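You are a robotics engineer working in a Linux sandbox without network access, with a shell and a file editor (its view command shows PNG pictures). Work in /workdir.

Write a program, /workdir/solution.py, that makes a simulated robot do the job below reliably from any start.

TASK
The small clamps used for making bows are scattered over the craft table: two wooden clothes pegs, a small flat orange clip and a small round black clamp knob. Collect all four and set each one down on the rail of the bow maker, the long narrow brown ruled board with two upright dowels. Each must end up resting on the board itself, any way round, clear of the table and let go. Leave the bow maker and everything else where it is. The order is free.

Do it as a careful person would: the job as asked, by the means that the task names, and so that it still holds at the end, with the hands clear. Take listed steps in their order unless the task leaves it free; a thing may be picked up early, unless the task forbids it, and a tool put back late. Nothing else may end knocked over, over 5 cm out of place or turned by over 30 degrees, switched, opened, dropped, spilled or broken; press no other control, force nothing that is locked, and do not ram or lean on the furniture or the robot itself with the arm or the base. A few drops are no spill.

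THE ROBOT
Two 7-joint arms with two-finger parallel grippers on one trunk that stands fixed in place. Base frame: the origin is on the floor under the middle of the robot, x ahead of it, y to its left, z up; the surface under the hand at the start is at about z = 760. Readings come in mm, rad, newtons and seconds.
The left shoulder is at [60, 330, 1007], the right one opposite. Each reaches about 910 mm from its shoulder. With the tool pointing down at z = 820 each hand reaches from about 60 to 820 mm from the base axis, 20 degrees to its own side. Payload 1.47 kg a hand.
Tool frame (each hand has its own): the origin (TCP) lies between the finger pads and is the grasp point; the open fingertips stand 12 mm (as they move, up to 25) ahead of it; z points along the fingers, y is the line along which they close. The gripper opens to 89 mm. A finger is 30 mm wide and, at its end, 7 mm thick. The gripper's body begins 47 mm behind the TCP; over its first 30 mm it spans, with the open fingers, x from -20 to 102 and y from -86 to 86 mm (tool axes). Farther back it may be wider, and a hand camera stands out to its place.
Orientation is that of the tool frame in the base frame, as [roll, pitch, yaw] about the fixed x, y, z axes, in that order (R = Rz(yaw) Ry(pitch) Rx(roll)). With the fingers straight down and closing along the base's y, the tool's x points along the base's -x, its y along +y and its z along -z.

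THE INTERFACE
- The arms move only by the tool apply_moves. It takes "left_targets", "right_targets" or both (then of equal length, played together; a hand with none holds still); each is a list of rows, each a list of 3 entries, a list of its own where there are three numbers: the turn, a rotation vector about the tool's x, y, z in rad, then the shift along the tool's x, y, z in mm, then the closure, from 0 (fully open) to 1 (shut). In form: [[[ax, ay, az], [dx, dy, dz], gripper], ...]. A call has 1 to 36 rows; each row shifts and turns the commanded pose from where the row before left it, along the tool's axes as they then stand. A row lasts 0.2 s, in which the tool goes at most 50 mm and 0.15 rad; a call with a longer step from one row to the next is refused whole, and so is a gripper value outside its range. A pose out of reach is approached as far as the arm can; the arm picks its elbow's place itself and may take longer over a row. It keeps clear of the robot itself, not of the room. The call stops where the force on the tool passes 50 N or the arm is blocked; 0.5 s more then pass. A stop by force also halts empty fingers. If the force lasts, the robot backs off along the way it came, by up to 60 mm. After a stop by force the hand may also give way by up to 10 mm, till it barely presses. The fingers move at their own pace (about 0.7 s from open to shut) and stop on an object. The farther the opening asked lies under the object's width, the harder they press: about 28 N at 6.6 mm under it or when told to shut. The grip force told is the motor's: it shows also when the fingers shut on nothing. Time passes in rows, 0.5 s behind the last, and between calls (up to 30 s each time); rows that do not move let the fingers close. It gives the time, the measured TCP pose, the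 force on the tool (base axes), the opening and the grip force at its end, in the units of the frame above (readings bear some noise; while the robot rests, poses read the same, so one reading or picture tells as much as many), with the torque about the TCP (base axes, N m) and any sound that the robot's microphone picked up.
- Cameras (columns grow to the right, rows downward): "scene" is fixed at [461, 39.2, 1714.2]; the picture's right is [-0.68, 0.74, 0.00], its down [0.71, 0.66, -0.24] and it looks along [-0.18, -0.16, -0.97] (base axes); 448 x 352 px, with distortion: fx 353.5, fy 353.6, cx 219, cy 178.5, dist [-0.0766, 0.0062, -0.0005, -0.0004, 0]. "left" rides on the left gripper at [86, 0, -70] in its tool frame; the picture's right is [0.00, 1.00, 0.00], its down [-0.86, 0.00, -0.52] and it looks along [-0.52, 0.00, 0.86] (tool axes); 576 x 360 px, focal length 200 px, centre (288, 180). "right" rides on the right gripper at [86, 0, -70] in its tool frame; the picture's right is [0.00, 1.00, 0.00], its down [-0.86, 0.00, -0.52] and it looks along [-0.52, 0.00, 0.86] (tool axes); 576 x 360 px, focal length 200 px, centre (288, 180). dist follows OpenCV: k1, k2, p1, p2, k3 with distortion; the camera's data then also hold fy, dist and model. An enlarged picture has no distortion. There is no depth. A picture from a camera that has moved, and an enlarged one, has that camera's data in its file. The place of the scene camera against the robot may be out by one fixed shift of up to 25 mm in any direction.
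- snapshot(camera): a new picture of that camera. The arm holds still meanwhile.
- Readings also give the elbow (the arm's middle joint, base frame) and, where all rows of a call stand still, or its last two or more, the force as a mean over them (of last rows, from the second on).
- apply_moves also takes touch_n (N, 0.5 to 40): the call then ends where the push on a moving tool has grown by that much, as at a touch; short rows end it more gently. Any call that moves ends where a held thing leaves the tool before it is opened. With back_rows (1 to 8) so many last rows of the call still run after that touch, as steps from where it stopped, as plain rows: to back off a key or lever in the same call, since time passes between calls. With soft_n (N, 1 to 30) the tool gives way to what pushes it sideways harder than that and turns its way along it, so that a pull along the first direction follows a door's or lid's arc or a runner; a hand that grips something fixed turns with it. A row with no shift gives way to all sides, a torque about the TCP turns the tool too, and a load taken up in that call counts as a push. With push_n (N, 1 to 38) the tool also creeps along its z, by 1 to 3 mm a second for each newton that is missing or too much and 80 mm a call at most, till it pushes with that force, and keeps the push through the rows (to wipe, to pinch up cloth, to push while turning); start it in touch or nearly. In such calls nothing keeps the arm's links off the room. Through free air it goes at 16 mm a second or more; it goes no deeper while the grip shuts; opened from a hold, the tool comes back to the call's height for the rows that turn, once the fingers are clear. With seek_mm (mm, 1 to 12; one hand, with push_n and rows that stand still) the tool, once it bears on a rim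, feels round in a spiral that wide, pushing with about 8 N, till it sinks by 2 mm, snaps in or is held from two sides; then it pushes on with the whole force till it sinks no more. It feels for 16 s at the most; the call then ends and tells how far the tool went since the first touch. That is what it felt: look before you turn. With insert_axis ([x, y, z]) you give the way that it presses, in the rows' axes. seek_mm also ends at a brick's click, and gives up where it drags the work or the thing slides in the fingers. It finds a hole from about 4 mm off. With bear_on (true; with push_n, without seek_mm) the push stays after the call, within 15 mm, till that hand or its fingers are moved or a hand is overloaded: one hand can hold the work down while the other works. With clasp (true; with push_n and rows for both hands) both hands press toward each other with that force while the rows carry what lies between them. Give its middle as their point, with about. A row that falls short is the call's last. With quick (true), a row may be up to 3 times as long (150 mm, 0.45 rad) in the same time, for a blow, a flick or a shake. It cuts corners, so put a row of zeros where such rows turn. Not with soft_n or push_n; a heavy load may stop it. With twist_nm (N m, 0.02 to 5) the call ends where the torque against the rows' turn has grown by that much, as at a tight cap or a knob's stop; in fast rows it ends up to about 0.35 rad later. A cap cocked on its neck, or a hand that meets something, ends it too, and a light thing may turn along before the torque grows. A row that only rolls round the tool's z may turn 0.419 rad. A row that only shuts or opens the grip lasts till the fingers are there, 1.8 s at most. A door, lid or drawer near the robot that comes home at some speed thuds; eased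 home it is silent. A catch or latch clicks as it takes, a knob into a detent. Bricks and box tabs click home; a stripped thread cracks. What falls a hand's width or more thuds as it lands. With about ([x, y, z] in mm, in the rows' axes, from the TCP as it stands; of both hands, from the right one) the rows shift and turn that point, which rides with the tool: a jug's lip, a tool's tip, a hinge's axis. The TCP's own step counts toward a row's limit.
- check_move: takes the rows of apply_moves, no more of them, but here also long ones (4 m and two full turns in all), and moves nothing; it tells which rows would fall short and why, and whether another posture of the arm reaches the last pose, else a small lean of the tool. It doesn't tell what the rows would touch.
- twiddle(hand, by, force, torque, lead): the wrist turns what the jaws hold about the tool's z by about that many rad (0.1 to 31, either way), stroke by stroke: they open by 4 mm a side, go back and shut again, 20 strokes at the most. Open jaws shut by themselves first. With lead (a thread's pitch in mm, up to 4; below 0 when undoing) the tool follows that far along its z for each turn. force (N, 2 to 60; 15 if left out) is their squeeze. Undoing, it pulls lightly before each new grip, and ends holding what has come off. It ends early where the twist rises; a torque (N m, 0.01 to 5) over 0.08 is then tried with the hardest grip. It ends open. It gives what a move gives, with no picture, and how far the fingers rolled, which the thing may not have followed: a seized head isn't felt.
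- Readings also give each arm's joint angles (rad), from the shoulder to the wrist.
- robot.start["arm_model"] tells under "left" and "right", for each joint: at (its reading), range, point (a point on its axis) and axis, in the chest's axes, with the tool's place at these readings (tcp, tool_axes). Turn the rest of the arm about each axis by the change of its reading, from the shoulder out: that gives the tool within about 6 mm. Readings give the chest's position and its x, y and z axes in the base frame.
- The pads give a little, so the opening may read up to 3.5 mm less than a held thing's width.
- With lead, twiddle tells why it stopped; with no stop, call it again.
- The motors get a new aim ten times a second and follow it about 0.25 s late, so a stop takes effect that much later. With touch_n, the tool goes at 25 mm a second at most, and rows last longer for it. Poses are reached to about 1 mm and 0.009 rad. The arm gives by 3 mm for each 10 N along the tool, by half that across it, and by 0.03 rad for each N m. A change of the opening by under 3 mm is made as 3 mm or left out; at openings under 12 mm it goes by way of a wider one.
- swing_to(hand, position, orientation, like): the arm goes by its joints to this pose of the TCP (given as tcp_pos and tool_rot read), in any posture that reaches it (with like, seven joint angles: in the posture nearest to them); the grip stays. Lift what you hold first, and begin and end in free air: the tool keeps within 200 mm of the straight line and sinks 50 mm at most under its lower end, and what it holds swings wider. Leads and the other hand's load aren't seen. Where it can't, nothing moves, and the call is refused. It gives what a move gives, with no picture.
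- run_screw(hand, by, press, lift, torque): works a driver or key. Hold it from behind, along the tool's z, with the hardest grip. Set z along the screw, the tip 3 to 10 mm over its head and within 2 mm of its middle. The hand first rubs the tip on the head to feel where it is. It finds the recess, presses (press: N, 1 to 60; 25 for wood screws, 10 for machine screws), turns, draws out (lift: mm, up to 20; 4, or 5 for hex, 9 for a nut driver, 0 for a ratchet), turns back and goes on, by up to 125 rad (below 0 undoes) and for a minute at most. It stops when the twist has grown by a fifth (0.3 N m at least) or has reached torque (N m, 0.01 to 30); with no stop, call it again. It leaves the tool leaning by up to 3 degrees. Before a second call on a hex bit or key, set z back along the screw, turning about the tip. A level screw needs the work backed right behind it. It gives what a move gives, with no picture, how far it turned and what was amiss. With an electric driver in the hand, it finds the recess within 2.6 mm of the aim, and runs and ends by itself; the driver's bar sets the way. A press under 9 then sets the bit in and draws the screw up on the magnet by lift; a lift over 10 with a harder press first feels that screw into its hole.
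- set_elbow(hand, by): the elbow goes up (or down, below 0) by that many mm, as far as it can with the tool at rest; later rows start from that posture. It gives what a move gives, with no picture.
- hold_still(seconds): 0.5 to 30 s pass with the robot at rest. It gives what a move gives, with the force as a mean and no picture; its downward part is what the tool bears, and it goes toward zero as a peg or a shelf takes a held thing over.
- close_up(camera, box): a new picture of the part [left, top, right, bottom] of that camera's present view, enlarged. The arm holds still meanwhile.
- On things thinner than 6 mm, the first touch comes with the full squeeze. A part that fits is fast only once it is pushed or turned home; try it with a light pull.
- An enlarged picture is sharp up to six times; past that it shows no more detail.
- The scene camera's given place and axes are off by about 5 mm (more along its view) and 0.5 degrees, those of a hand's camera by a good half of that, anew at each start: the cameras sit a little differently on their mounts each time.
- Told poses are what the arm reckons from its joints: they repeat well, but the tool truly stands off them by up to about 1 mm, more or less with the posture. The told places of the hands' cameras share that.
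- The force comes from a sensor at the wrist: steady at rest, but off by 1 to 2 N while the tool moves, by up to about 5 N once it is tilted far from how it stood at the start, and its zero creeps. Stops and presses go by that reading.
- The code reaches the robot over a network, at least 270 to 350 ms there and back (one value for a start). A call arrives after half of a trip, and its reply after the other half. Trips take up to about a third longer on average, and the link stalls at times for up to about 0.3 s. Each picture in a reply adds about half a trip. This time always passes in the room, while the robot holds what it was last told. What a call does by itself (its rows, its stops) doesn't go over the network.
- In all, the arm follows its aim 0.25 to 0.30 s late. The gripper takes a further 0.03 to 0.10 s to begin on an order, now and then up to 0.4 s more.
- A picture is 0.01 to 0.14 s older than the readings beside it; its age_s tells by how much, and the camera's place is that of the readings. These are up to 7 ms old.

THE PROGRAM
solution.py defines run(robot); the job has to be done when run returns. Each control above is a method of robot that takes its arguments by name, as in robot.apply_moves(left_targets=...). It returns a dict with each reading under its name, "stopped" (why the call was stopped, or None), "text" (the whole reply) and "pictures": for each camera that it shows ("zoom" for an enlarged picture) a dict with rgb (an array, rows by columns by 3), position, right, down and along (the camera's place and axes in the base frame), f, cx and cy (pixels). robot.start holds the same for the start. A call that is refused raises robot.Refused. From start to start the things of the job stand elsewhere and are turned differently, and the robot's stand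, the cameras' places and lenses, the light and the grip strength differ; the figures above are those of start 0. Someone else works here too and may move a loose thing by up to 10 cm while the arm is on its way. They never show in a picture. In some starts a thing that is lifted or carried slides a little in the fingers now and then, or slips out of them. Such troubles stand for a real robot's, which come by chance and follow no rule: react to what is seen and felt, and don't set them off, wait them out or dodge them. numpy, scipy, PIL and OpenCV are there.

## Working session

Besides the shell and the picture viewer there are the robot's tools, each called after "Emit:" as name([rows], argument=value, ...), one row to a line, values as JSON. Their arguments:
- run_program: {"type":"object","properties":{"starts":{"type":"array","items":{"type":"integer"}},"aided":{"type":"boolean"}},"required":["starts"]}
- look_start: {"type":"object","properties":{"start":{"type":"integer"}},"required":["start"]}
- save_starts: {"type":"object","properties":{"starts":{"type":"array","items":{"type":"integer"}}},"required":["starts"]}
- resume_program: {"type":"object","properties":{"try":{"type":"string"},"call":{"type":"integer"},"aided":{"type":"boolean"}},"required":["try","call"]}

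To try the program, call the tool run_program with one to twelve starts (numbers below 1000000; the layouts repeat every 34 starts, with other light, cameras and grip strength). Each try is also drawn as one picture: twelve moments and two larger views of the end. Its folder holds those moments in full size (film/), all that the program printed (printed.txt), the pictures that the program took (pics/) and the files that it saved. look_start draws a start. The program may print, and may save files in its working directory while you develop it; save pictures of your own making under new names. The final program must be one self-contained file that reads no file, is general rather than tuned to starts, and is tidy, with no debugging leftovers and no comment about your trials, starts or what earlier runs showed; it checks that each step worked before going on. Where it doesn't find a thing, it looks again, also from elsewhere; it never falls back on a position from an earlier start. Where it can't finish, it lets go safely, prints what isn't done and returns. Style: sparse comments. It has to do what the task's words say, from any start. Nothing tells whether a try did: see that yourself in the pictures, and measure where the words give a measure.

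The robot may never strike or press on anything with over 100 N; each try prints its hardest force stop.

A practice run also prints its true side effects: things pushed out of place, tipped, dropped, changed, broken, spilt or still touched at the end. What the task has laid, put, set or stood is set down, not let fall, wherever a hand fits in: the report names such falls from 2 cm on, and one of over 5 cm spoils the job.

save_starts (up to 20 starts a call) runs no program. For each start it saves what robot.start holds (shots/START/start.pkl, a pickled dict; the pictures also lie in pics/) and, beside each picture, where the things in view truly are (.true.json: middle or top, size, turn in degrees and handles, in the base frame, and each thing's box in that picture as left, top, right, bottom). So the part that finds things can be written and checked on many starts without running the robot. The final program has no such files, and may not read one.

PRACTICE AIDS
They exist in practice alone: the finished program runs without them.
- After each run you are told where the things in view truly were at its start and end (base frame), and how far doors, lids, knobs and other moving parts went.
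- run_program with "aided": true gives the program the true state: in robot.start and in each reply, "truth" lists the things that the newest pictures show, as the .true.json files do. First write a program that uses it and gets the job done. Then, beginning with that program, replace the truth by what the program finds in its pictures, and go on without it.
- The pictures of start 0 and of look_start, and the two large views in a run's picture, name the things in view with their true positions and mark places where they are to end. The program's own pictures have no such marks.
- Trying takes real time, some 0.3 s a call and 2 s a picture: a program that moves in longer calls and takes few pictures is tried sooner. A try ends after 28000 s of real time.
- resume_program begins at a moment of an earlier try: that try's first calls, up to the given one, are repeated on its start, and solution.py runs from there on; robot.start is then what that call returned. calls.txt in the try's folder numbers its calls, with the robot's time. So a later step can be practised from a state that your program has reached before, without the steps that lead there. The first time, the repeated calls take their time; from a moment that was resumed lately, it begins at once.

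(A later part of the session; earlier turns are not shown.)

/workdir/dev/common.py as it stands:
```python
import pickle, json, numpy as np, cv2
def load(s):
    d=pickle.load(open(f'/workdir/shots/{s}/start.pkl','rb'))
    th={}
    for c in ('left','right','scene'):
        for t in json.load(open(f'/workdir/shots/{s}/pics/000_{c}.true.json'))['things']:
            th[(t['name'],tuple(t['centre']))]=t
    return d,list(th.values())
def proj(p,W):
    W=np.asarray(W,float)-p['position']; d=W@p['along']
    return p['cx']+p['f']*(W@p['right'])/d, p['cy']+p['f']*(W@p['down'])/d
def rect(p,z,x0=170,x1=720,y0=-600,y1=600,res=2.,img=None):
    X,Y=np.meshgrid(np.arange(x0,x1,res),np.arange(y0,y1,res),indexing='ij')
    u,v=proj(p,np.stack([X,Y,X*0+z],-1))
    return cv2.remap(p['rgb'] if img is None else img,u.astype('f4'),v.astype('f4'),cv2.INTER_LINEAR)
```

```bash
cd /workdir; cat > dev/vision.py <<'E'
"""Set the two pegs, the orange clip and the black knob down on the bow maker's rail."""
from dataclasses import dataclass

import cv2
import numpy as np
from scipy.spatial.transform import Rotation

TABLE = 760.0
SIZE = {"rail": (400, 66, 16), "peg": (72, 13, 10), "clip": (40, 12, 10), "knob": (24, 24, 10)}
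WANTED = {"peg": 2, "clip": 1, "knob": 1}
RAIL_TOP = SIZE["rail"][2]
DOWELS = np.array([[22.5, 10.0], [35.5, -5.5]])
DOWEL_RADIUS, DOWEL_TOP = 5.0, 128.0
AREA = (170.0, 690.0, -640.0, 640.0)
CONTRAST = {"rail": 0.35, "peg": 0.14, "clip": 0.2, "knob": 0.3}

FULL_GAP = 88.8
TIP = 25.0


# ---------------------------------------------------------------- geometry

def wrap(angle, period=2 * np.pi):
    return (angle + period / 2) % period - period / 2


def to_base(pose, points):
    """Points given in the frame of a pose (x, y, angle), or of each of many poses."""
    pose, points = np.asarray(pose, float)[..., None, :], np.asarray(points, float)
    c, s = np.cos(pose[..., 2]), np.sin(pose[..., 2])
    return np.stack([pose[..., 0] + c * points[:, 0] - s * points[:, 1],
                     pose[..., 1] + s * points[:, 0] + c * points[:, 1]], -1)


def to_local(pose, points):
    pose = np.asarray(pose, float)[..., None, :]
    c, s = np.cos(pose[..., 2]), np.sin(pose[..., 2])
    dx, dy = points[..., 0] - pose[..., 0], points[..., 1] - pose[..., 1]
    return np.stack([c * dx + s * dy, c * dy - s * dx], -1)


def lattice(*axes):
    return np.stack(np.meshgrid(*axes, indexing="ij"), -1).reshape(-1, len(axes))


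def with_height(points, height):
    return np.concatenate([points, np.broadcast_to(height, points.shape[:-1])[..., None]], -1)


def circle(radius, count=16):
    angle = (np.arange(count) + 0.5) * 2 * np.pi / count
    return radius * np.column_stack([np.cos(angle), np.sin(angle)])


def footprint(kind, grow=0.0):
    length, width, _ = SIZE[kind]
    if kind == "knob":
        return np.vstack([circle(width / 2 + grow), [[0, 0]]])
    return lattice(*[np.linspace(-s / 2 - grow, s / 2 + grow, int(s / 6) + 1) for s in (length, width)])


def rail_margin(rail, points):
    """How far inside the rail's edges the points lie."""
    return (np.array(SIZE["rail"][:2]) / 2 - np.abs(to_local(rail, points))).min(-1)


@dataclass(eq=False)
class Thing:
    kind: str
    pose: np.ndarray
    level: float = 0.0
    score: float = 0.0

    @property
    def top(self):
        return self.level + (20 if self.kind == "knob" else SIZE[self.kind][2])

    def outline(self, grow=0.0):
        return to_base(self.pose, footprint(self.kind, grow))

    def solid(self, grow=0.0):
        outline = self.outline(grow)
        return np.vstack([with_height(outline, self.level), with_height(outline, self.top)])

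    def distance(self, pose):
        return float(np.hypot(*(self.pose[:2] - pose[:2])))


def dowel_solids(rail, grow=0.0):
    rings = [foot + circle(DOWEL_RADIUS + grow, 8) for foot in to_base(rail, DOWELS)]
    return [np.vstack([with_height(r, RAIL_TOP), with_height(r, DOWEL_TOP + grow)]) for r in rings]


def link_span(gap):
    return 53.5 + 0.4 * gap


# ---------------------------------------------------------------- vision

def blur(image, sigma):
    return cv2.GaussianBlur(image, (0, 0), sigma)


class View:
    """A hand camera's picture in log colours relative to the table. Heights count from the table."""

    def __init__(self, picture, tcp, axes, gap, held=None):
        self.eye = np.asarray(picture["position"], float) - [0, 0, TABLE]
        lens = np.array([[picture["f"], 0, picture["cx"]], [0, picture["f"], picture["cy"]], [0, 0, 1]])
        self.matrix = lens @ np.array([picture["right"], picture["down"], picture["along"]])
        log = np.log(blur(picture["rgb"].astype(np.float32), 0.6) + 4)
        self.shape = log.shape[:2]
        self.hidden = self.cover(self.hand_solids(tcp - [0, 0, TABLE], axes, gap, held))
        colour = np.dstack([log[..., 0] - log[..., 1], log[..., 1] - log[..., 2], log.mean(2)])
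        self.red, self.yellow, self.light = cv2.split(colour - self.table_colour(colour))

    @staticmethod
    def hand_solids(tcp, axes, gap, held):
        tip = TIP - 13 * (gap / FULL_GAP) ** 3
        boxes = [((-28, 28), (-56, 56), (-70, -44))]
        for side in (-1, 1):
            inner = side * (gap / 2 - 4)
            boxes.append(((-19, 19), (inner, side * (gap / 2 + 17)), (-30, tip + 3)))
            boxes.append(((-19, 19), (inner, side * link_span(gap)), (-60, tip - 42)))
        if held:
            reach = SIZE[held][0] / 2 + 14
            boxes.append(((-reach, reach), (-gap / 2 - 5, gap / 2 + 5), (0, tip + 6)))
        return [tcp + lattice(*box) @ axes.T for box in boxes]

    def table_colour(self, colour):
        """The commonest hue in the work area, followed as the light changes over the picture."""
        rays = with_height(lattice(*map(np.arange, self.shape))[:, ::-1], 1.0) @ np.linalg.inv(self.matrix).T
        hits = self.eye[:2] - rays[:, :2] * (self.eye[2] / np.minimum(rays[:, 2:], -1e-3))
        usable = ((hits > AREA[::2]) & (hits < AREA[1::2])).all(1).reshape(self.shape) & ~self.hidden
        usable &= colour[..., 2] > np.percentile(colour[..., 2][~self.hidden], 90) - 1.1
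        hue = blur(colour[..., :2], 1.5)
        counts, reds, yellows = np.histogram2d(*hue[usable].T, bins=100, range=[[-0.5, 0.5]] * 2)
        i, j = np.unravel_index(blur(counts, 1.5).argmax(), counts.shape)
        mode = np.array([reds[i], yellows[j]]) + 0.005
        table = usable & (np.linalg.norm(hue - mode, axis=2) < 0.05)
        overall = np.median(colour[table], 0) if table.any() else np.append(mode, np.median(colour[..., 2]))
        weight = table.astype(np.float32)[..., None]
        local = (blur(colour * weight, 22) + 0.02 * overall) / (blur(weight, 22)[..., None] + 0.02)
        return local.astype(np.float32)

    def project(self, points):
        image = (points - self.eye).astype(np.float32) @ self.matrix.T.astype(np.float32)
        return np.where(image[..., 2:] > 5, image[..., :2] / np.maximum(image[..., 2:], 5), -1e4)

    def cover(self, solids):
        mask = np.zeros(self.shape, np.uint8)
        for solid in solids:
            pixels = self.project(solid)
            pixels = np.clip(pixels[pixels[:, 0] > -1e4], -5e3, 5e3)
            if len(pixels) > 2:
                cv2.fillConvexPoly(mask, cv2.convexHull(np.round(pixels).astype(np.int32)), 1)
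        return mask > 0

    def sample(self, image, points, height):
        """The image at a 2-d array of points; NaN where they are out of sight."""
        pixels = self.project(with_height(points, height)).astype(np.float32)
        parts = [cv2.remap(image, pixels[i:i + 30000], None, cv2.INTER_LINEAR, borderValue=np.nan)
                 for i in range(0, len(pixels), 30000)]
        return np.vstack(parts)

    def feature(self, kind, rail=None):
        """An image that is high on things of this kind."""
        warmth = self.red + self.yellow
        if kind == "rail":
            image = np.clip((warmth - 0.05) / 0.12, 0, 1) * ((self.light > -1.1) | (warmth > 0.35))
        elif kind == "peg":
            image = self.yellow + 0.2 * np.maximum(self.light, -0.7) - np.maximum(self.red - 0.35, 0)
        elif kind == "clip":
            image = np.minimum(self.red, 1.5 * self.yellow)
        else:
            image = -np.maximum(self.light, -1.3) - 1.5 * np.clip(warmth, 0, 0.6)
        hidden = self.hidden if rail is None else self.hidden | self.cover(dowel_solids(rail, 4))
        return np.where(hidden, np.nan, image).astype(np.float32)


def template(kind):
    """Sample points within the shape, and in four strips round it."""
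    length, width, _ = SIZE[kind]
    if kind == "knob":
        strips = [np.vstack([circle(r, 24)[6 * k:6 * k + 6] for r in (14, 17, 20)]) for k in range(4)]
        return [np.vstack([circle(10.5, 16), circle(7.5, 10), circle(3.5, 5)])] + strips
    x, y = length / 2, width / 2
    if kind == "rail":
        along = np.linspace(2 - x, x - 2, 17)
        across, out = np.array([-31, -27, -14, 0, 14, 27, 31]), np.array([2, 6, 14])
        inner = np.vstack([lattice(along, across), lattice([6 - x, x - 6], across)])
    else:
        along = np.linspace(1.5 - x, x - 1.5, length // 5)
        across, out = np.linspace(1.5 - y, y - 1.5, 4), np.array([2, 4.5, 7])
        inner = lattice(along, across)
    return ([inner] + [lattice(along, side * (y + out)) for side in (-1, 1)]
            + [lattice(side * (x + out), across) for side in (-1, 1)])


def contrast(layers, kind, poses, level=0.0):
    """How far the shape stands out from its surroundings at each pose, over (view, image) pairs."""
    parts = template(kind)
    points = to_base(poses, np.vstack(parts))
    level = np.broadcast_to(level, len(poses))[:, None]
    values = np.stack([np.minimum(view.sample(image, points, level),
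                                  view.sample(image, points, level + SIZE[kind][2]))
                       for view, image in layers])
    seen = np.isfinite(values)
    groups = np.cumsum([0] + [len(p) for p in parts[:-1]])
    counts = np.add.reduceat(seen.sum(0), groups, axis=1)
    means = np.add.reduceat(np.where(seen, values, 0).sum(0), groups, axis=1) / np.maximum(counts, 1)
    share = np.add.reduceat(seen.any(0).astype(float), groups, axis=1) / [len(p) for p in parts]
    known = share[:, 1:] > 0.15
    around = (means[:, 1:] * known).sum(1) / np.maximum(known.sum(1), 1)
    worst = np.where(known, means[:, 1:], -np.inf).max(1).clip(around)
    enough = (share[:, 0] > (0.25 if kind == "rail" else 0.6)) & (known.sum(1) >= 3)
    return np.where(enough, means[:, 0] - 0.6 * around - 0.4 * worst, -1.0)


def refine(layers, kind, pose, level=0.0, step=4.0):
    turns = [0] if kind == "knob" else np.arange(-2, 3) * 2 / SIZE[kind][0]
    moves = lattice(np.arange(-2, 3), np.arange(-2, 3), turns)
    moves = moves[np.argsort(np.abs(moves).sum(1))]
    for size in step * np.array([1, 1, 0.5, 0.25, 0.12]):
        poses = pose + size * moves
        scores = contrast(layers, kind, poses, level)
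        pose = poses[scores.argmax()]
    return pose, float(scores.max())


def dowel_evidence(views, rail):
    points = np.repeat(to_base(rail, DOWELS)[None], 12, 0)
    heights = np.linspace(RAIL_TOP + 10, DOWEL_TOP - 5, 12)[:, None]
    values = np.array([v.sample(v.feature("peg"), points, heights) for v in views])
    return np.nan_to_num(values, nan=0.15).clip(0, 0.45).mean()


def find_rail(views):
    """The rail's pose, its angle pointing to the half that bears the dowels; None if not seen."""
    layers = [(view, view.feature("rail")) for view in views]
    centres = lattice(np.arange(AREA[0] + 30, AREA[1], 16.0), np.arange(-450.0, 451, 20))
    cover = np.array([view.sample(image, centres[:, None], RAIL_TOP)[:, 0] for view, image in layers])
    centres = centres[(cover > 0.4).any(0)]
    if not len(centres):
        return None
    poses = np.vstack([with_height(centres, angle) for angle in np.radians(np.arange(0, 180, 5))])
    scores = np.concatenate([contrast(layers, "rail", part) for part in np.array_split(poses, 18)])
    pose, score = max((refine(layers, "rail", poses[i], step=5) for i in np.argsort(-scores)[:4]),
                      key=lambda fit: fit[1])
    if score < CONTRAST["rail"]:
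        return None
    return max(pose, pose + [0, 0, np.pi], key=lambda p: dowel_evidence(views, p))


def colour_fits(view, thing):
    points = to_base(thing.pose, template(thing.kind)[0])[None]
    red, yellow, light = (np.nanmedian(view.sample(image, points, thing.level + 8))
                          for image in (view.red, view.yellow, view.light))
    if thing.kind == "peg":
        return 0.03 < red < 0.4 and yellow > max(0.18, red) and light > -0.8
    if thing.kind == "clip":
        return red > 0.35 and yellow > 0.4 * red
    return abs(red) < 0.17 and abs(yellow) < 0.22


def find_things(view, kind, rail, near=None, radius=150.0):
    """Things of a kind on the table or the rail, best first."""
    x0, x1, y0, y1 = AREA if near is None else (near[0] - radius, near[0] + radius,
                                                near[1] - radius, near[1] + radius)
    xs, ys = np.arange(x0, x1, 3.0), np.arange(y0, y1, 3.0)
    cells = lattice(xs, ys).reshape(len(xs), len(ys), 2)
    image = view.feature(kind, rail)
    layers = [(view, image)]
    lifted = view.eye[:2] + (cells - view.eye[:2]) * (1 - RAIL_TOP / (view.eye[2] - 5))
    found = []
    for level, allowed in ((0, rail_margin(rail, lifted) <= 0), (RAIL_TOP, rail_margin(rail, cells) > 0)):
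        plane = blur(np.nan_to_num(view.sample(image, cells, level + 5)), 1.3)
        bump = cv2.morphologyEx(plane, cv2.MORPH_TOPHAT, np.ones((13, 13), np.uint8))
        seeds = cells[allowed & (bump > 0.6 * CONTRAST[kind]) & (bump > 0.8 * cv2.dilate(bump, np.ones((5, 5))))]
        if not len(seeds):
            continue
        angles = [0.0] if kind == "knob" else np.radians(np.arange(0, 180, 12))
        poses = np.vstack([with_height(seeds, angle) for angle in angles])
        scores = np.concatenate([contrast(layers, kind, with_height(seeds, angle), level) for angle in angles])
        for _ in range(8):
            if scores.max() < 0.6 * CONTRAST[kind]:
                break
            pose, score = refine(layers, kind, poses[scores.argmax()], level, step=2)
            scores[np.hypot(*(poses[:, :2] - poses[scores.argmax(), :2]).T) < 22] = -1
            thing = Thing(kind, pose, level, score)
            if score > CONTRAST[kind] and colour_fits(view, thing):
                found.append(thing)
    return distinct(found)


def distinct(things):
    """The best sighting of each thing."""
    kept = []
    for thing in sorted(things, key=lambda t: -t.score):
        reach = np.array(SIZE[thing.kind][:2]) / 2 + 12
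        if not any(k.kind == thing.kind and (np.abs(to_local(k.pose, thing.pose[None])) < reach).all()
                   for k in kept):
            kept.append(thing)
    return kept
E
cat > dev/t1.py <<'E'
import sys,time; sys.path.insert(0,'dev')
from common import *
from vision import *
NM={'clothes peg':'peg','ribbon weight':'clip','clamp knob':'knob'}
def mk(d,c): return View(d['pictures'][c],np.array(d[c+'_tcp_pos']),Rotation.from_euler('xyz',d[c+'_tool_rot']).as_matrix(),d[c+'_finger_gap'])
for s in map(int,sys.argv[1:]):
    d,th=load(s); t0=time.time()
    V=[mk(d,c) for c in('left','right')]
    r=find_rail(V); t1=time.time()
    b=[t for t in th if t['name']=='bow maker'][0]
    o=f"{s} rail {np.round(r[:2]-b['centre'][:2])} {np.degrees(wrap(r[2]-np.radians(b['yaw']))):.1f} {contrast([(v,v.feature('rail')) for v in V],'rail',r[None])[0]:.2f} dw {dowel_evidence(V,r)-dowel_evidence(V,r+[0,0,np.pi]):.2f} |"
    for k in WANTED:
        F=[t for v in V for t in find_things(v,k,r)]
        T=[t for t in th if NM.get(t['name'])==k]
        for t in T:
            m=[f for f in F if f.distance(np.array(t['centre']))<15]; F=[f for f in F if f not in m]
            o+=f" {k}:"+','.join(f"{f.score:.2f}/{f.distance(np.array(t['centre'])):.0f}" for f in m)+('' if m else 'MISS')
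        for f in F: o+=f" FALSE-{k}{np.round(f.pose[:2])}{f.score:.2f}"
    print(o,f'{t1-t0:.1f}s {time.time()-t1:.1f}s',flush=True)
E
(python3 dev/t1.py $(seq 0 16) > /tmp/a.txt 2>&1 &  python3 dev/t1.py $(seq 17 33) > /tmp/b.txt 2>&1; wait); cat /tmp/a.txt /tmp/b.txt
```

```text
0 rail [-2.  2.] -0.3 0.75 dw 0.20 | peg:0.29/4,0.32/2 peg:0.24/5,0.27/1 FALSE-peg[606. 522.]0.63 FALSE-peg[673. 588.]0.52 FALSE-peg[633. 557.]0.45 clip:0.51/4,0.42/2 FALSE-clip[655. 583.]0.36 FALSE-clip[672. 620.]0.31 FALSE-clip[598. 505.]0.29 FALSE-clip[678. 568.]0.29 FALSE-clip[640. 512.]0.25 knob:0.51/6,0.38/2 FALSE-knob[650. -16.]0.46 FALSE-knob[678. -13.]0.39 FALSE-knob[683. 239.]0.37 FALSE-knob[ 644. -293.]0.42 FALSE-knob[378. 306.]0.33 0.8s 1.0s
1 rail [ 1. -2.] -0.2 0.60 dw 0.30 | peg:0.31/2,0.30/7 peg:0.34/2,0.32/5 FALSE-peg[689. 560.]0.48 clip:0.39/1,0.38/9 FALSE-clip[665. 540.]0.44 FALSE-clip[652. 459.]0.38 FALSE-clip[606. 453.]0.30 knob:0.50/2 FALSE-knob[350. 127.]0.30 FALSE-knob[ 249. -118.]0.30 0.8s 1.1s
2 rail [-1.  0.] 0.2 0.74 dw 0.33 | peg:MISS peg:MISS FALSE-peg[630. 554.]0.52 FALSE-peg[630. 532.]0.48 FALSE-peg[625. 550.]0.50 FALSE-peg[596. 524.]0.48 clip:0.60/1,0.57/1 FALSE-clip[608. 524.]0.30 FALSE-clip[551. 448.]0.27 FALSE-clip[622. 557.]0.24 FALSE-clip[595. 457.]0.23 FALSE-clip[628. 504.]0.23 FALSE-clip[606. 566.]0.48 FALSE-clip[614. 516.]0.34 FALSE-clip[682. 402.]0.34 FALSE-clip[686. 346.]0.34 FALSE-clip[683. 370.]0.29 knob:0.53/4 FALSE-knob[629. 174.]0.62 FALSE-knob[693. -17.]0.51 FALSE-knob[532. 629.]0.51 FALSE-knob[532. 602.]0.46 FALSE-knob[596. -62.]0.35 FALSE-knob[676. -54.]0.30 0.8s 1.7s
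3 rail [-1.  6.] -0.3 0.71 dw 0.17 | peg:0.37/5 peg:0.32/3 FALSE-peg[693. 369.]0.55 FALSE-peg[632. 638.]0.47 FALSE-peg[592. 608.]0.43 clip:0.47/6 FALSE-clip[633. 613.]0.30 FALSE-clip[612. 631.]0.29 FALSE-clip[557. 555.]0.26 FALSE-clip[689. 510.]0.31 FALSE-clip[689. 454.]0.22 knob:0.43/3,0.30/10 FALSE-knob[ 671. -302.]0.40 FALSE-knob[634.  37.]0.38 FALSE-knob[640. 286.]0.37 FALSE-knob[588.  32.]0.36 FALSE-knob[ 601. -241.]0.42 FALSE-knob[ 678. -301.]0.38 FALSE-knob[ 538. -567.]0.32 0.9s 1.1s
4 rail [ 2. -1.] 0.0 0.73 dw 0.20 | peg:MISS peg:MISS FALSE-peg[618. 525.]0.66 FALSE-peg[623. 554.]0.58 FALSE-peg[683. 272.]0.52 FALSE-peg[637. 554.]0.49 FALSE-peg[645. 573.]0.41 clip:0.45/3,0.47/4 FALSE-clip[617. 506.]0.37 FALSE-clip[547. 449.]0.35 FALSE-clip[621. 574.]0.48 FALSE-clip[627. 524.]0.47 FALSE-clip[695. 339.]0.32 FALSE-clip[688. 392.]0.32 FALSE-clip[612. 488.]0.27 FALSE-clip[693. 367.]0.25 knob:MISS FALSE-knob[257. 603.]0.56 FALSE-knob[472. 603.]0.52 FALSE-knob[357. 604.]0.49 FALSE-knob[386. 604.]0.48 FALSE-knob[300. 602.]0.45 FALSE-knob[412. 131.]0.44 FALSE-knob[602. -69.]0.33 0.9s 1.3s
5 rail [0. 0.] -1.4 0.70 dw 0.24 | peg:0.30/8,0.27/3 peg:0.35/6,0.32/3 FALSE-peg[634. 618.]0.49 FALSE-peg[629. 590.]0.48 FALSE-peg[606. 544.]0.36 FALSE-peg[679. 201.]0.39 clip:0.40/7,0.37/3 FALSE-clip[685. 485.]0.38 FALSE-clip[618. 618.]0.32 FALSE-clip[622. 573.]0.29 FALSE-clip[554. 506.]0.26 FALSE-clip[600. 509.]0.23 FALSE-clip[686. 369.]0.41 FALSE-clip[694. 342.]0.41 FALSE-clip[696. 256.]0.38 FALSE-clip[684. 402.]0.36 FALSE-clip[673. 446.]0.35 FALSE-clip[611. 566.]0.29 knob:0.60/7,0.58/4 FALSE-knob[638. 239.]0.38 FALSE-knob[ 692. -587.]0.37 FALSE-knob[658. -10.]0.34 FALSE-knob[ 683. -344.]0.33 0.9s 1.4s
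6 rail [-1. -2.] 0.2 0.75 dw 0.19 | peg:0.24/4,0.16/8 peg:0.28/2,0.26/2 FALSE-peg[634. 597.]0.47 clip:0.30/2,0.33/2 FALSE-clip[649. 621.]0.32 FALSE-clip[643. 553.]0.29 FALSE-clip[602. 545.]0.21 FALSE-clip[668. 615.]0.28 knob:0.51/8 FALSE-knob[620.  31.]0.32 0.8s 0.9s
7 rail [ 1. -1.] 0.2 0.65 dw 0.26 | peg:0.25/5 peg:0.30/5 FALSE-peg[625. 539.]0.48 FALSE-peg[629. 567.]0.40 FALSE-peg[689. 430.]0.39 clip:0.40/7,0.45/5 FALSE-clip[694. 239.]0.46 FALSE-clip[678. 409.]0.43 FALSE-clip[614. 568.]0.31 FALSE-clip[625. 517.]0.30 FALSE-clip[545. 459.]0.24 FALSE-clip[428. 623.]0.23 FALSE-clip[700. 206.]0.37 FALSE-clip[682. 403.]0.33 FALSE-clip[688. 349.]0.30 FALSE-clip[685. 312.]0.30 FALSE-clip[685. 376.]0.24 FALSE-clip[681. 432.]0.22 knob:MISS FALSE-knob[693. -13.]0.48 FALSE-knob[632. 191.]0.36 FALSE-knob[603. -63.]0.35 FALSE-knob[ 693. -124.]0.33 0.9s 1.2s
8 rail [-3. -0.] 0.8 0.59 dw 0.24 | peg:MISS peg:MISS FALSE-peg[561. 463.]0.62 FALSE-peg[631. 558.]0.53 FALSE-peg[698. 268.]0.53 FALSE-peg[585. 529.]0.40 FALSE-peg[628. 564.]0.35 clip:0.49/4,0.34/8 FALSE-clip[700. 224.]0.45 FALSE-clip[613. 556.]0.41 FALSE-clip[610. 526.]0.39 FALSE-clip[594. 455.]0.32 FALSE-clip[620. 497.]0.28 FALSE-clip[552. 449.]0.24 FALSE-clip[686. 317.]0.45 FALSE-clip[602. 570.]0.41 FALSE-clip[683. 347.]0.38 FALSE-clip[611. 519.]0.33 FALSE-clip[675. 399.]0.33 FALSE-clip[680. 435.]0.32 FALSE-clip[682. 375.]0.32 knob:0.39/6,0.40/8 FALSE-knob[635. 177.]0.49 FALSE-knob[548. 620.]0.47 FALSE-knob[ 668. -391.]0.44 FALSE-knob[691. -14.]0.32 1.0s 1.4s
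9 rail [5. 0.] 0.1 0.88 dw 0.23 | peg:MISS peg:MISS FALSE-peg[700. 347.]0.56 FALSE-peg[618. 634.]0.53 FALSE-peg[695. 500.]0.45 clip:0.55/5 FALSE-clip[683. 508.]0.43 FALSE-clip[644. 609.]0.43 FALSE-clip[683. 451.]0.42 FALSE-clip[687. 506.]0.35 FALSE-clip[688. 442.]0.29 FALSE-clip[621. 615.]0.29 FALSE-clip[684. 469.]0.26 knob:0.68/7 FALSE-knob[403. -31.]0.36 FALSE-knob[625. 245.]0.36 FALSE-knob[648.  44.]0.37 FALSE-knob[601.  38.]0.34 FALSE-knob[ 546. -561.]0.31 FALSE-knob[333. 354.]0.30 0.7s 1.2s
10 rail [-2.  2.] -0.3 0.76 dw 0.23 | peg:0.27/4 peg:0.32/4,0.35/3 FALSE-peg[263. 633.]0.25 FALSE-peg[494. 634.]0.17 FALSE-peg[425. 633.]0.15 FALSE-peg[683. 552.]0.48 FALSE-peg[686. 578.]0.40 clip:0.49/6,0.56/2 FALSE-clip[667. 573.]0.42 FALSE-clip[673. 518.]0.40 knob:0.59/3,0.41/7 FALSE-knob[242. 606.]0.45 FALSE-knob[360. 605.]0.44 FALSE-knob[478. 604.]0.42 FALSE-knob[304. 605.]0.42 FALSE-knob[277. 606.]0.42 FALSE-knob[400. 605.]0.41 FALSE-knob[643. -65.]0.38 0.7s 1.1s
11 rail [-3.  1.] 0.5 0.69 dw 0.30 | peg:0.26/3 peg:0.33/4,0.31/8 FALSE-peg[684. 548.]0.61 FALSE-peg[525. 610.]0.20 FALSE-peg[676. 551.]0.46 FALSE-peg[650. 531.]0.45 FALSE-peg[683. 588.]0.42 clip:0.51/3,0.45/11 FALSE-clip[663. 529.]0.44 FALSE-clip[607. 449.]0.34 FALSE-clip[687. 565.]0.24 FALSE-clip[660. 575.]0.50 FALSE-clip[666. 526.]0.28 FALSE-clip[600. 514.]0.24 knob:0.45/5,0.37/6 FALSE-knob[568. 608.]0.72 FALSE-knob[613. -76.]0.37 FALSE-knob[380. 313.]0.36 FALSE-knob[640. -64.]0.34 0.7s 1.3s
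12 rail [ 0. -2.] -0.3 0.83 dw 0.20 | peg:0.29/3,0.31/2 peg:0.29/1 FALSE-peg[688. 600.]0.51 FALSE-peg[658. 538.]0.47 FALSE-peg[684. 579.]0.44 clip:0.50/2,0.49/1 FALSE-clip[665. 582.]0.39 FALSE-clip[649. 506.]0.31 FALSE-clip[692. 560.]0.27 FALSE-clip[604. 498.]0.25 knob:0.41/5 FALSE-knob[660. -24.]0.44 FALSE-knob[247. 547.]0.40 FALSE-knob[377. 305.]0.43 FALSE-knob[ 648. -292.]0.36 FALSE-knob[688. -74.]0.31 FALSE-knob[ 594. -618.]0.31 0.8s 1.0s
13 rail [-1. -2.] 0.5 0.78 dw 0.26 | peg:0.31/5 peg:0.29/2,0.31/2 clip:0.47/3,0.54/3 FALSE-clip[696. 568.]0.24 knob:0.51/2,0.31/4 FALSE-knob[428. 416.]0.32 FALSE-knob[695.  34.]0.36 0.6s 0.7s
14 rail [ 1. -2.] 0.3 0.63 dw 0.11 | peg:0.15/4,0.17/8 peg:0.26/7,0.31/3 FALSE-peg[281. 629.]0.15 FALSE-peg[510. 642.]0.14 clip:0.54/6,0.51/2 FALSE-clip[652. 494.]0.23 knob:0.55/4,0.38/4 FALSE-knob[559. 615.]0.42 FALSE-knob[341. 602.]0.34 FALSE-knob[184. 600.]0.33 FALSE-knob[400. 602.]0.33 FALSE-knob[444. 603.]0.31 FALSE-knob[700. -70.]0.41 FALSE-knob[430. 329.]0.33 0.7s 0.7s
15 rail [-4.  4.] 0.3 0.82 dw 0.30 | peg:0.26/3,0.29/5 peg:0.27/3,0.28/7 FALSE-peg[673. 608.]0.88 FALSE-peg[667. 581.]0.47 FALSE-peg[692. 626.]0.19 clip:0.57/4,0.60/8 FALSE-clip[654. 575.]0.42 FALSE-clip[596. 501.]0.30 FALSE-clip[676. 586.]0.32 knob:0.49/8 FALSE-knob[686. 218.]0.41 FALSE-knob[373. 366.]0.34 FALSE-knob[618. -20.]0.32 FALSE-knob[374. 398.]0.39 FALSE-knob[642. -10.]0.36 FALSE-knob[688.  -4.]0.30 0.5s 1.0s
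16 rail [-2.  1.] 0.0 0.76 dw 0.26 | peg:0.28/2 peg:0.27/5,0.30/2 FALSE-peg[646. 618.]0.49 FALSE-peg[682. 644.]0.38 clip:0.21/7,0.42/2 FALSE-clip[651. 570.]0.29 FALSE-clip[690. 623.]0.24 FALSE-clip[659. 642.]0.22 FALSE-clip[604. 561.]0.21 knob:0.40/3 FALSE-knob[642.  36.]0.41 FALSE-knob[692.  41.]0.40 FALSE-knob[ 585. -557.]0.35 FALSE-knob[ 650. -242.]0.43 0.6s 0.9s
17 rail [-2. -6.] 0.3 0.79 dw 0.24 | peg:0.24/6,0.27/5 peg:0.36/3,0.39/4 FALSE-peg[642. 601.]0.52 FALSE-peg[680. 637.]0.45 clip:0.39/3,0.43/6 FALSE-clip[663. 637.]0.32 FALSE-clip[647. 559.]0.30 FALSE-clip[611. 552.]0.26 FALSE-clip[683. 610.]0.22 knob:0.48/3,0.40/7 FALSE-knob[ 240. -174.]0.42 FALSE-knob[374. 416.]0.32 FALSE-knob[692. 274.]0.31 FALSE-knob[ 648. -250.]0.42 FALSE-knob[ 592. -577.]0.35 FALSE-knob[ 466. -188.]0.31 0.7s 1.0s
18 rail [1. 0.] 0.5 0.71 dw 0.14 | peg:0.24/1,0.26/2 peg:0.28/2,0.28/1 clip:0.39/2,0.25/2 FALSE-clip[658. 571.]0.32 knob:0.46/4,0.35/2 FALSE-knob[ 640. -620.]0.35 FALSE-knob[192. 614.]0.32 0.7s 0.8s
19 rail [-2.  3.] -0.1 0.67 dw 0.22 | peg:0.32/11,0.34/4 peg:0.31/2,0.32/4 FALSE-peg[268. 609.]0.32 clip:0.54/8,0.61/2 FALSE-clip[696. 509.]0.29 FALSE-clip[652. 504.]0.26 knob:0.56/1 FALSE-knob[694. -12.]0.38 FALSE-knob[294. 582.]0.33 FALSE-knob[ 698. -291.]0.33 0.7s 0.8s
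20 rail [-2. -1.] 0.2 0.75 dw 0.31 | peg:0.33/2 peg:0.32/3,0.29/4 FALSE-peg[691. 616.]0.74 FALSE-peg[614. 520.]0.72 FALSE-peg[644. 555.]0.54 FALSE-peg[686. 590.]0.46 FALSE-peg[671. 588.]0.47 clip:0.60/3,0.57/1 FALSE-clip[664. 587.]0.57 FALSE-clip[600. 506.]0.35 FALSE-clip[683. 619.]0.23 FALSE-clip[656. 608.]0.50 FALSE-clip[664. 554.]0.31 knob:0.45/2,0.41/8 FALSE-knob[377. 366.]0.31 FALSE-knob[643. -16.]0.38 FALSE-knob[686. -10.]0.37 0.7s 1.1s
21 rail [ 1. -0.] -0.1 0.76 dw 0.29 | peg:0.19/4 peg:0.28/3 FALSE-peg[690. 612.]0.47 clip:0.39/2,0.65/3 FALSE-clip[664. 583.]0.49 FALSE-clip[608. 500.]0.28 FALSE-clip[695. 563.]0.23 knob:0.41/1 FALSE-knob[378. 362.]0.31 FALSE-knob[ 652. -291.]0.35 FALSE-knob[695. -73.]0.31 FALSE-knob[ 589. -613.]0.30 0.6s 1.0s
22 rail [0. 3.] -0.5 0.82 dw 0.24 | peg:0.31/1,0.29/2 peg:0.31/2 FALSE-peg[556. 521.]0.55 FALSE-peg[687. 476.]0.52 FALSE-peg[626. 594.]0.48 FALSE-peg[627. 617.]0.47 clip:0.54/1,0.49/2 FALSE-clip[700. 291.]0.45 FALSE-clip[610. 614.]0.36 FALSE-clip[623. 567.]0.30 FALSE-clip[578. 506.]0.25 FALSE-clip[678. 483.]0.24 FALSE-clip[682. 451.]0.36 FALSE-clip[620. 580.]0.32 FALSE-clip[690. 400.]0.28 FALSE-clip[686. 425.]0.27 FALSE-clip[686. 363.]0.27 FALSE-clip[682. 487.]0.22 knob:0.57/1,0.48/2 FALSE-knob[693.  38.]0.55 FALSE-knob[605. -14.]0.39 FALSE-knob[ 682. -585.]0.39 FALSE-knob[630. 240.]0.38 FALSE-knob[ 677. -336.]0.45 FALSE-knob[495. 515.]0.33 0.8s 1.2s
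23 rail [ 2. -1.] -0.5 0.74 dw 0.26 | peg:0.39/4 peg:0.34/5,0.25/2 FALSE-peg[684. 586.]0.51 FALSE-peg[687. 618.]0.38 clip:0.49/6,0.60/2 FALSE-clip[680. 562.]0.32 FALSE-clip[674. 618.]0.31 FALSE-clip[636. 504.]0.25 knob:0.38/4 FALSE-knob[693. 234.]0.35 FALSE-knob[ 645. -296.]0.37 FALSE-knob[690. -76.]0.33 FALSE-knob[638. -10.]0.32 FALSE-knob[ 591. -622.]0.32 0.7s 0.9s
24 rail [-0.  1.] -0.2 0.66 dw 0.20 | peg:0.28/4,0.28/4 peg:0.25/3,0.27/4 clip:0.40/3,0.52/3 FALSE-clip[658. 553.]0.35 knob:0.48/2,0.43/8 FALSE-knob[429. 413.]0.30 FALSE-knob[696.  35.]0.40 FALSE-knob[506. 221.]0.32 FALSE-knob[506. 150.]0.32 0.6s 0.9s
25 rail [-4.  0.] -0.3 0.71 dw 0.23 | peg:0.24/8,0.30/5 peg:0.29/3,0.31/4 clip:0.43/2,0.44/5 FALSE-clip[647. 503.]0.27 FALSE-clip[654. 571.]0.47 knob:MISS FALSE-knob[689. -14.]0.34 0.5s 0.9s
26 rail [-0. -0.] -0.3 0.78 dw 0.29 | peg:MISS peg:MISS FALSE-peg[632. 628.]0.59 FALSE-peg[700. 354.]0.57 FALSE-peg[686. 443.]0.54 clip:0.45/2,0.53/1 FALSE-clip[677. 460.]0.39 FALSE-clip[620. 609.]0.37 FALSE-clip[580. 544.]0.27 FALSE-clip[616. 628.]0.41 FALSE-clip[679. 499.]0.40 FALSE-clip[683. 442.]0.28 FALSE-clip[682. 472.]0.28 knob:0.45/3,0.37/1 FALSE-knob[646. 258.]0.57 FALSE-knob[614.  32.]0.38 FALSE-knob[330. 351.]0.34 FALSE-knob[328. 414.]0.38 FALSE-knob[ 544. -569.]0.33 FALSE-knob[636. 333.]0.30 0.7s 1.2s
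27 rail [-2. -5.] 0.1 0.70 dw 0.18 | peg:0.31/12 peg:0.26/3,0.29/8 FALSE-peg[668. 467.]0.67 FALSE-peg[264. 564.]0.27 clip:0.41/3,0.41/8 FALSE-clip[652. 449.]0.31 FALSE-clip[694. 458.]0.25 knob:0.44/5 FALSE-knob[697. -72.]0.40 FALSE-knob[ 460. -343.]0.36 FALSE-knob[291. 538.]0.35 FALSE-knob[695. -72.]0.33 FALSE-knob[ 459. -348.]0.32 0.8s 0.9s
28 rail [1. 2.] -0.2 0.70 dw 0.14 | peg:0.31/4,0.33/5 peg:0.29/2,0.31/7 FALSE-peg[676. 531.]0.45 FALSE-peg[680. 562.]0.37 clip:0.56/2,0.61/6 FALSE-clip[679. 512.]0.39 FALSE-clip[659. 538.]0.32 FALSE-clip[651. 464.]0.26 FALSE-clip[598. 451.]0.23 knob:0.71/1 FALSE-knob[650. -69.]0.40 FALSE-knob[678. -66.]0.32 FALSE-knob[ 434. -340.]0.34 FALSE-knob[ 438. -282.]0.31 FALSE-knob[ 436. -312.]0.31 FALSE-knob[446. -85.]0.31 FALSE-knob[ 433. -382.]0.30 0.8s 0.9s
29 rail [ 1. -4.] -0.1 0.82 dw 0.20 | peg:0.32/9 peg:0.24/6,0.30/2 FALSE-peg[677. 629.]0.62 FALSE-peg[612. 568.]0.44 clip:0.41/6 FALSE-clip[664. 617.]0.43 FALSE-clip[619. 542.]0.26 FALSE-clip[654. 607.]0.24 knob:0.44/9 FALSE-knob[697. 266.]0.33 FALSE-knob[381. 410.]0.32 FALSE-knob[622.  19.]0.30 FALSE-knob[377. 400.]0.42 FALSE-knob[678.  40.]0.36 FALSE-knob[ 594. -570.]0.33 FALSE-knob[666. 321.]0.33 0.7s 0.9s
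30 rail [1. 1.] -0.0 0.65 dw 0.11 | peg:0.22/0,0.19/4 peg:0.20/6,0.26/4 FALSE-peg[270. 592.]0.30 FALSE-peg[689. 570.]0.38 clip:0.27/4,0.24/2 FALSE-clip[657. 506.]0.37 knob:0.31/1 FALSE-knob[296. 566.]0.31 FALSE-knob[605. 624.]0.64 FALSE-knob[695. -19.]0.32 0.6s 0.9s
31 rail [1. 2.] 0.0 0.75 dw 0.28 | peg:0.23/1,0.25/4 peg:0.19/2,0.29/4 FALSE-peg[267. 604.]0.32 clip:0.47/3,0.59/2 FALSE-clip[662. 506.]0.33 knob:0.53/1,0.42/2 FALSE-knob[697. -19.]0.39 FALSE-knob[ 512. -120.]0.31 0.6s 0.9s
32 rail [-2.  1.] -0.5 0.61 dw 0.20 | peg:0.32/4 peg:0.34/2 FALSE-peg[685. 644.]0.38 FALSE-peg[342. -52.]0.15 clip:0.37/1 FALSE-clip[653. 570.]0.35 FALSE-clip[680. 615.]0.29 knob:0.59/2,0.41/7 FALSE-knob[ 589. -570.]0.44 FALSE-knob[661.  30.]0.40 1.0s 0.8s
33 rail [-0.  1.] 0.4 0.71 dw 0.19 | peg:0.26/3 peg:0.34/6,0.34/6 FALSE-peg[646. 560.]0.44 FALSE-peg[688. 613.]0.43 FALSE-peg[688. 591.]0.42 FALSE-peg[656. 542.]0.40 clip:MISS FALSE-clip[668. 596.]0.37 FALSE-clip[652. 512.]0.30 FALSE-clip[687. 564.]0.28 FALSE-clip[606. 506.]0.26 knob:0.45/4 FALSE-knob[654. -24.]0.36 FALSE-knob[684. -20.]0.33 FALSE-knob[241. 574.]0.33 FALSE-knob[ 593. -610.]0.31 0.7s 1.0s
```

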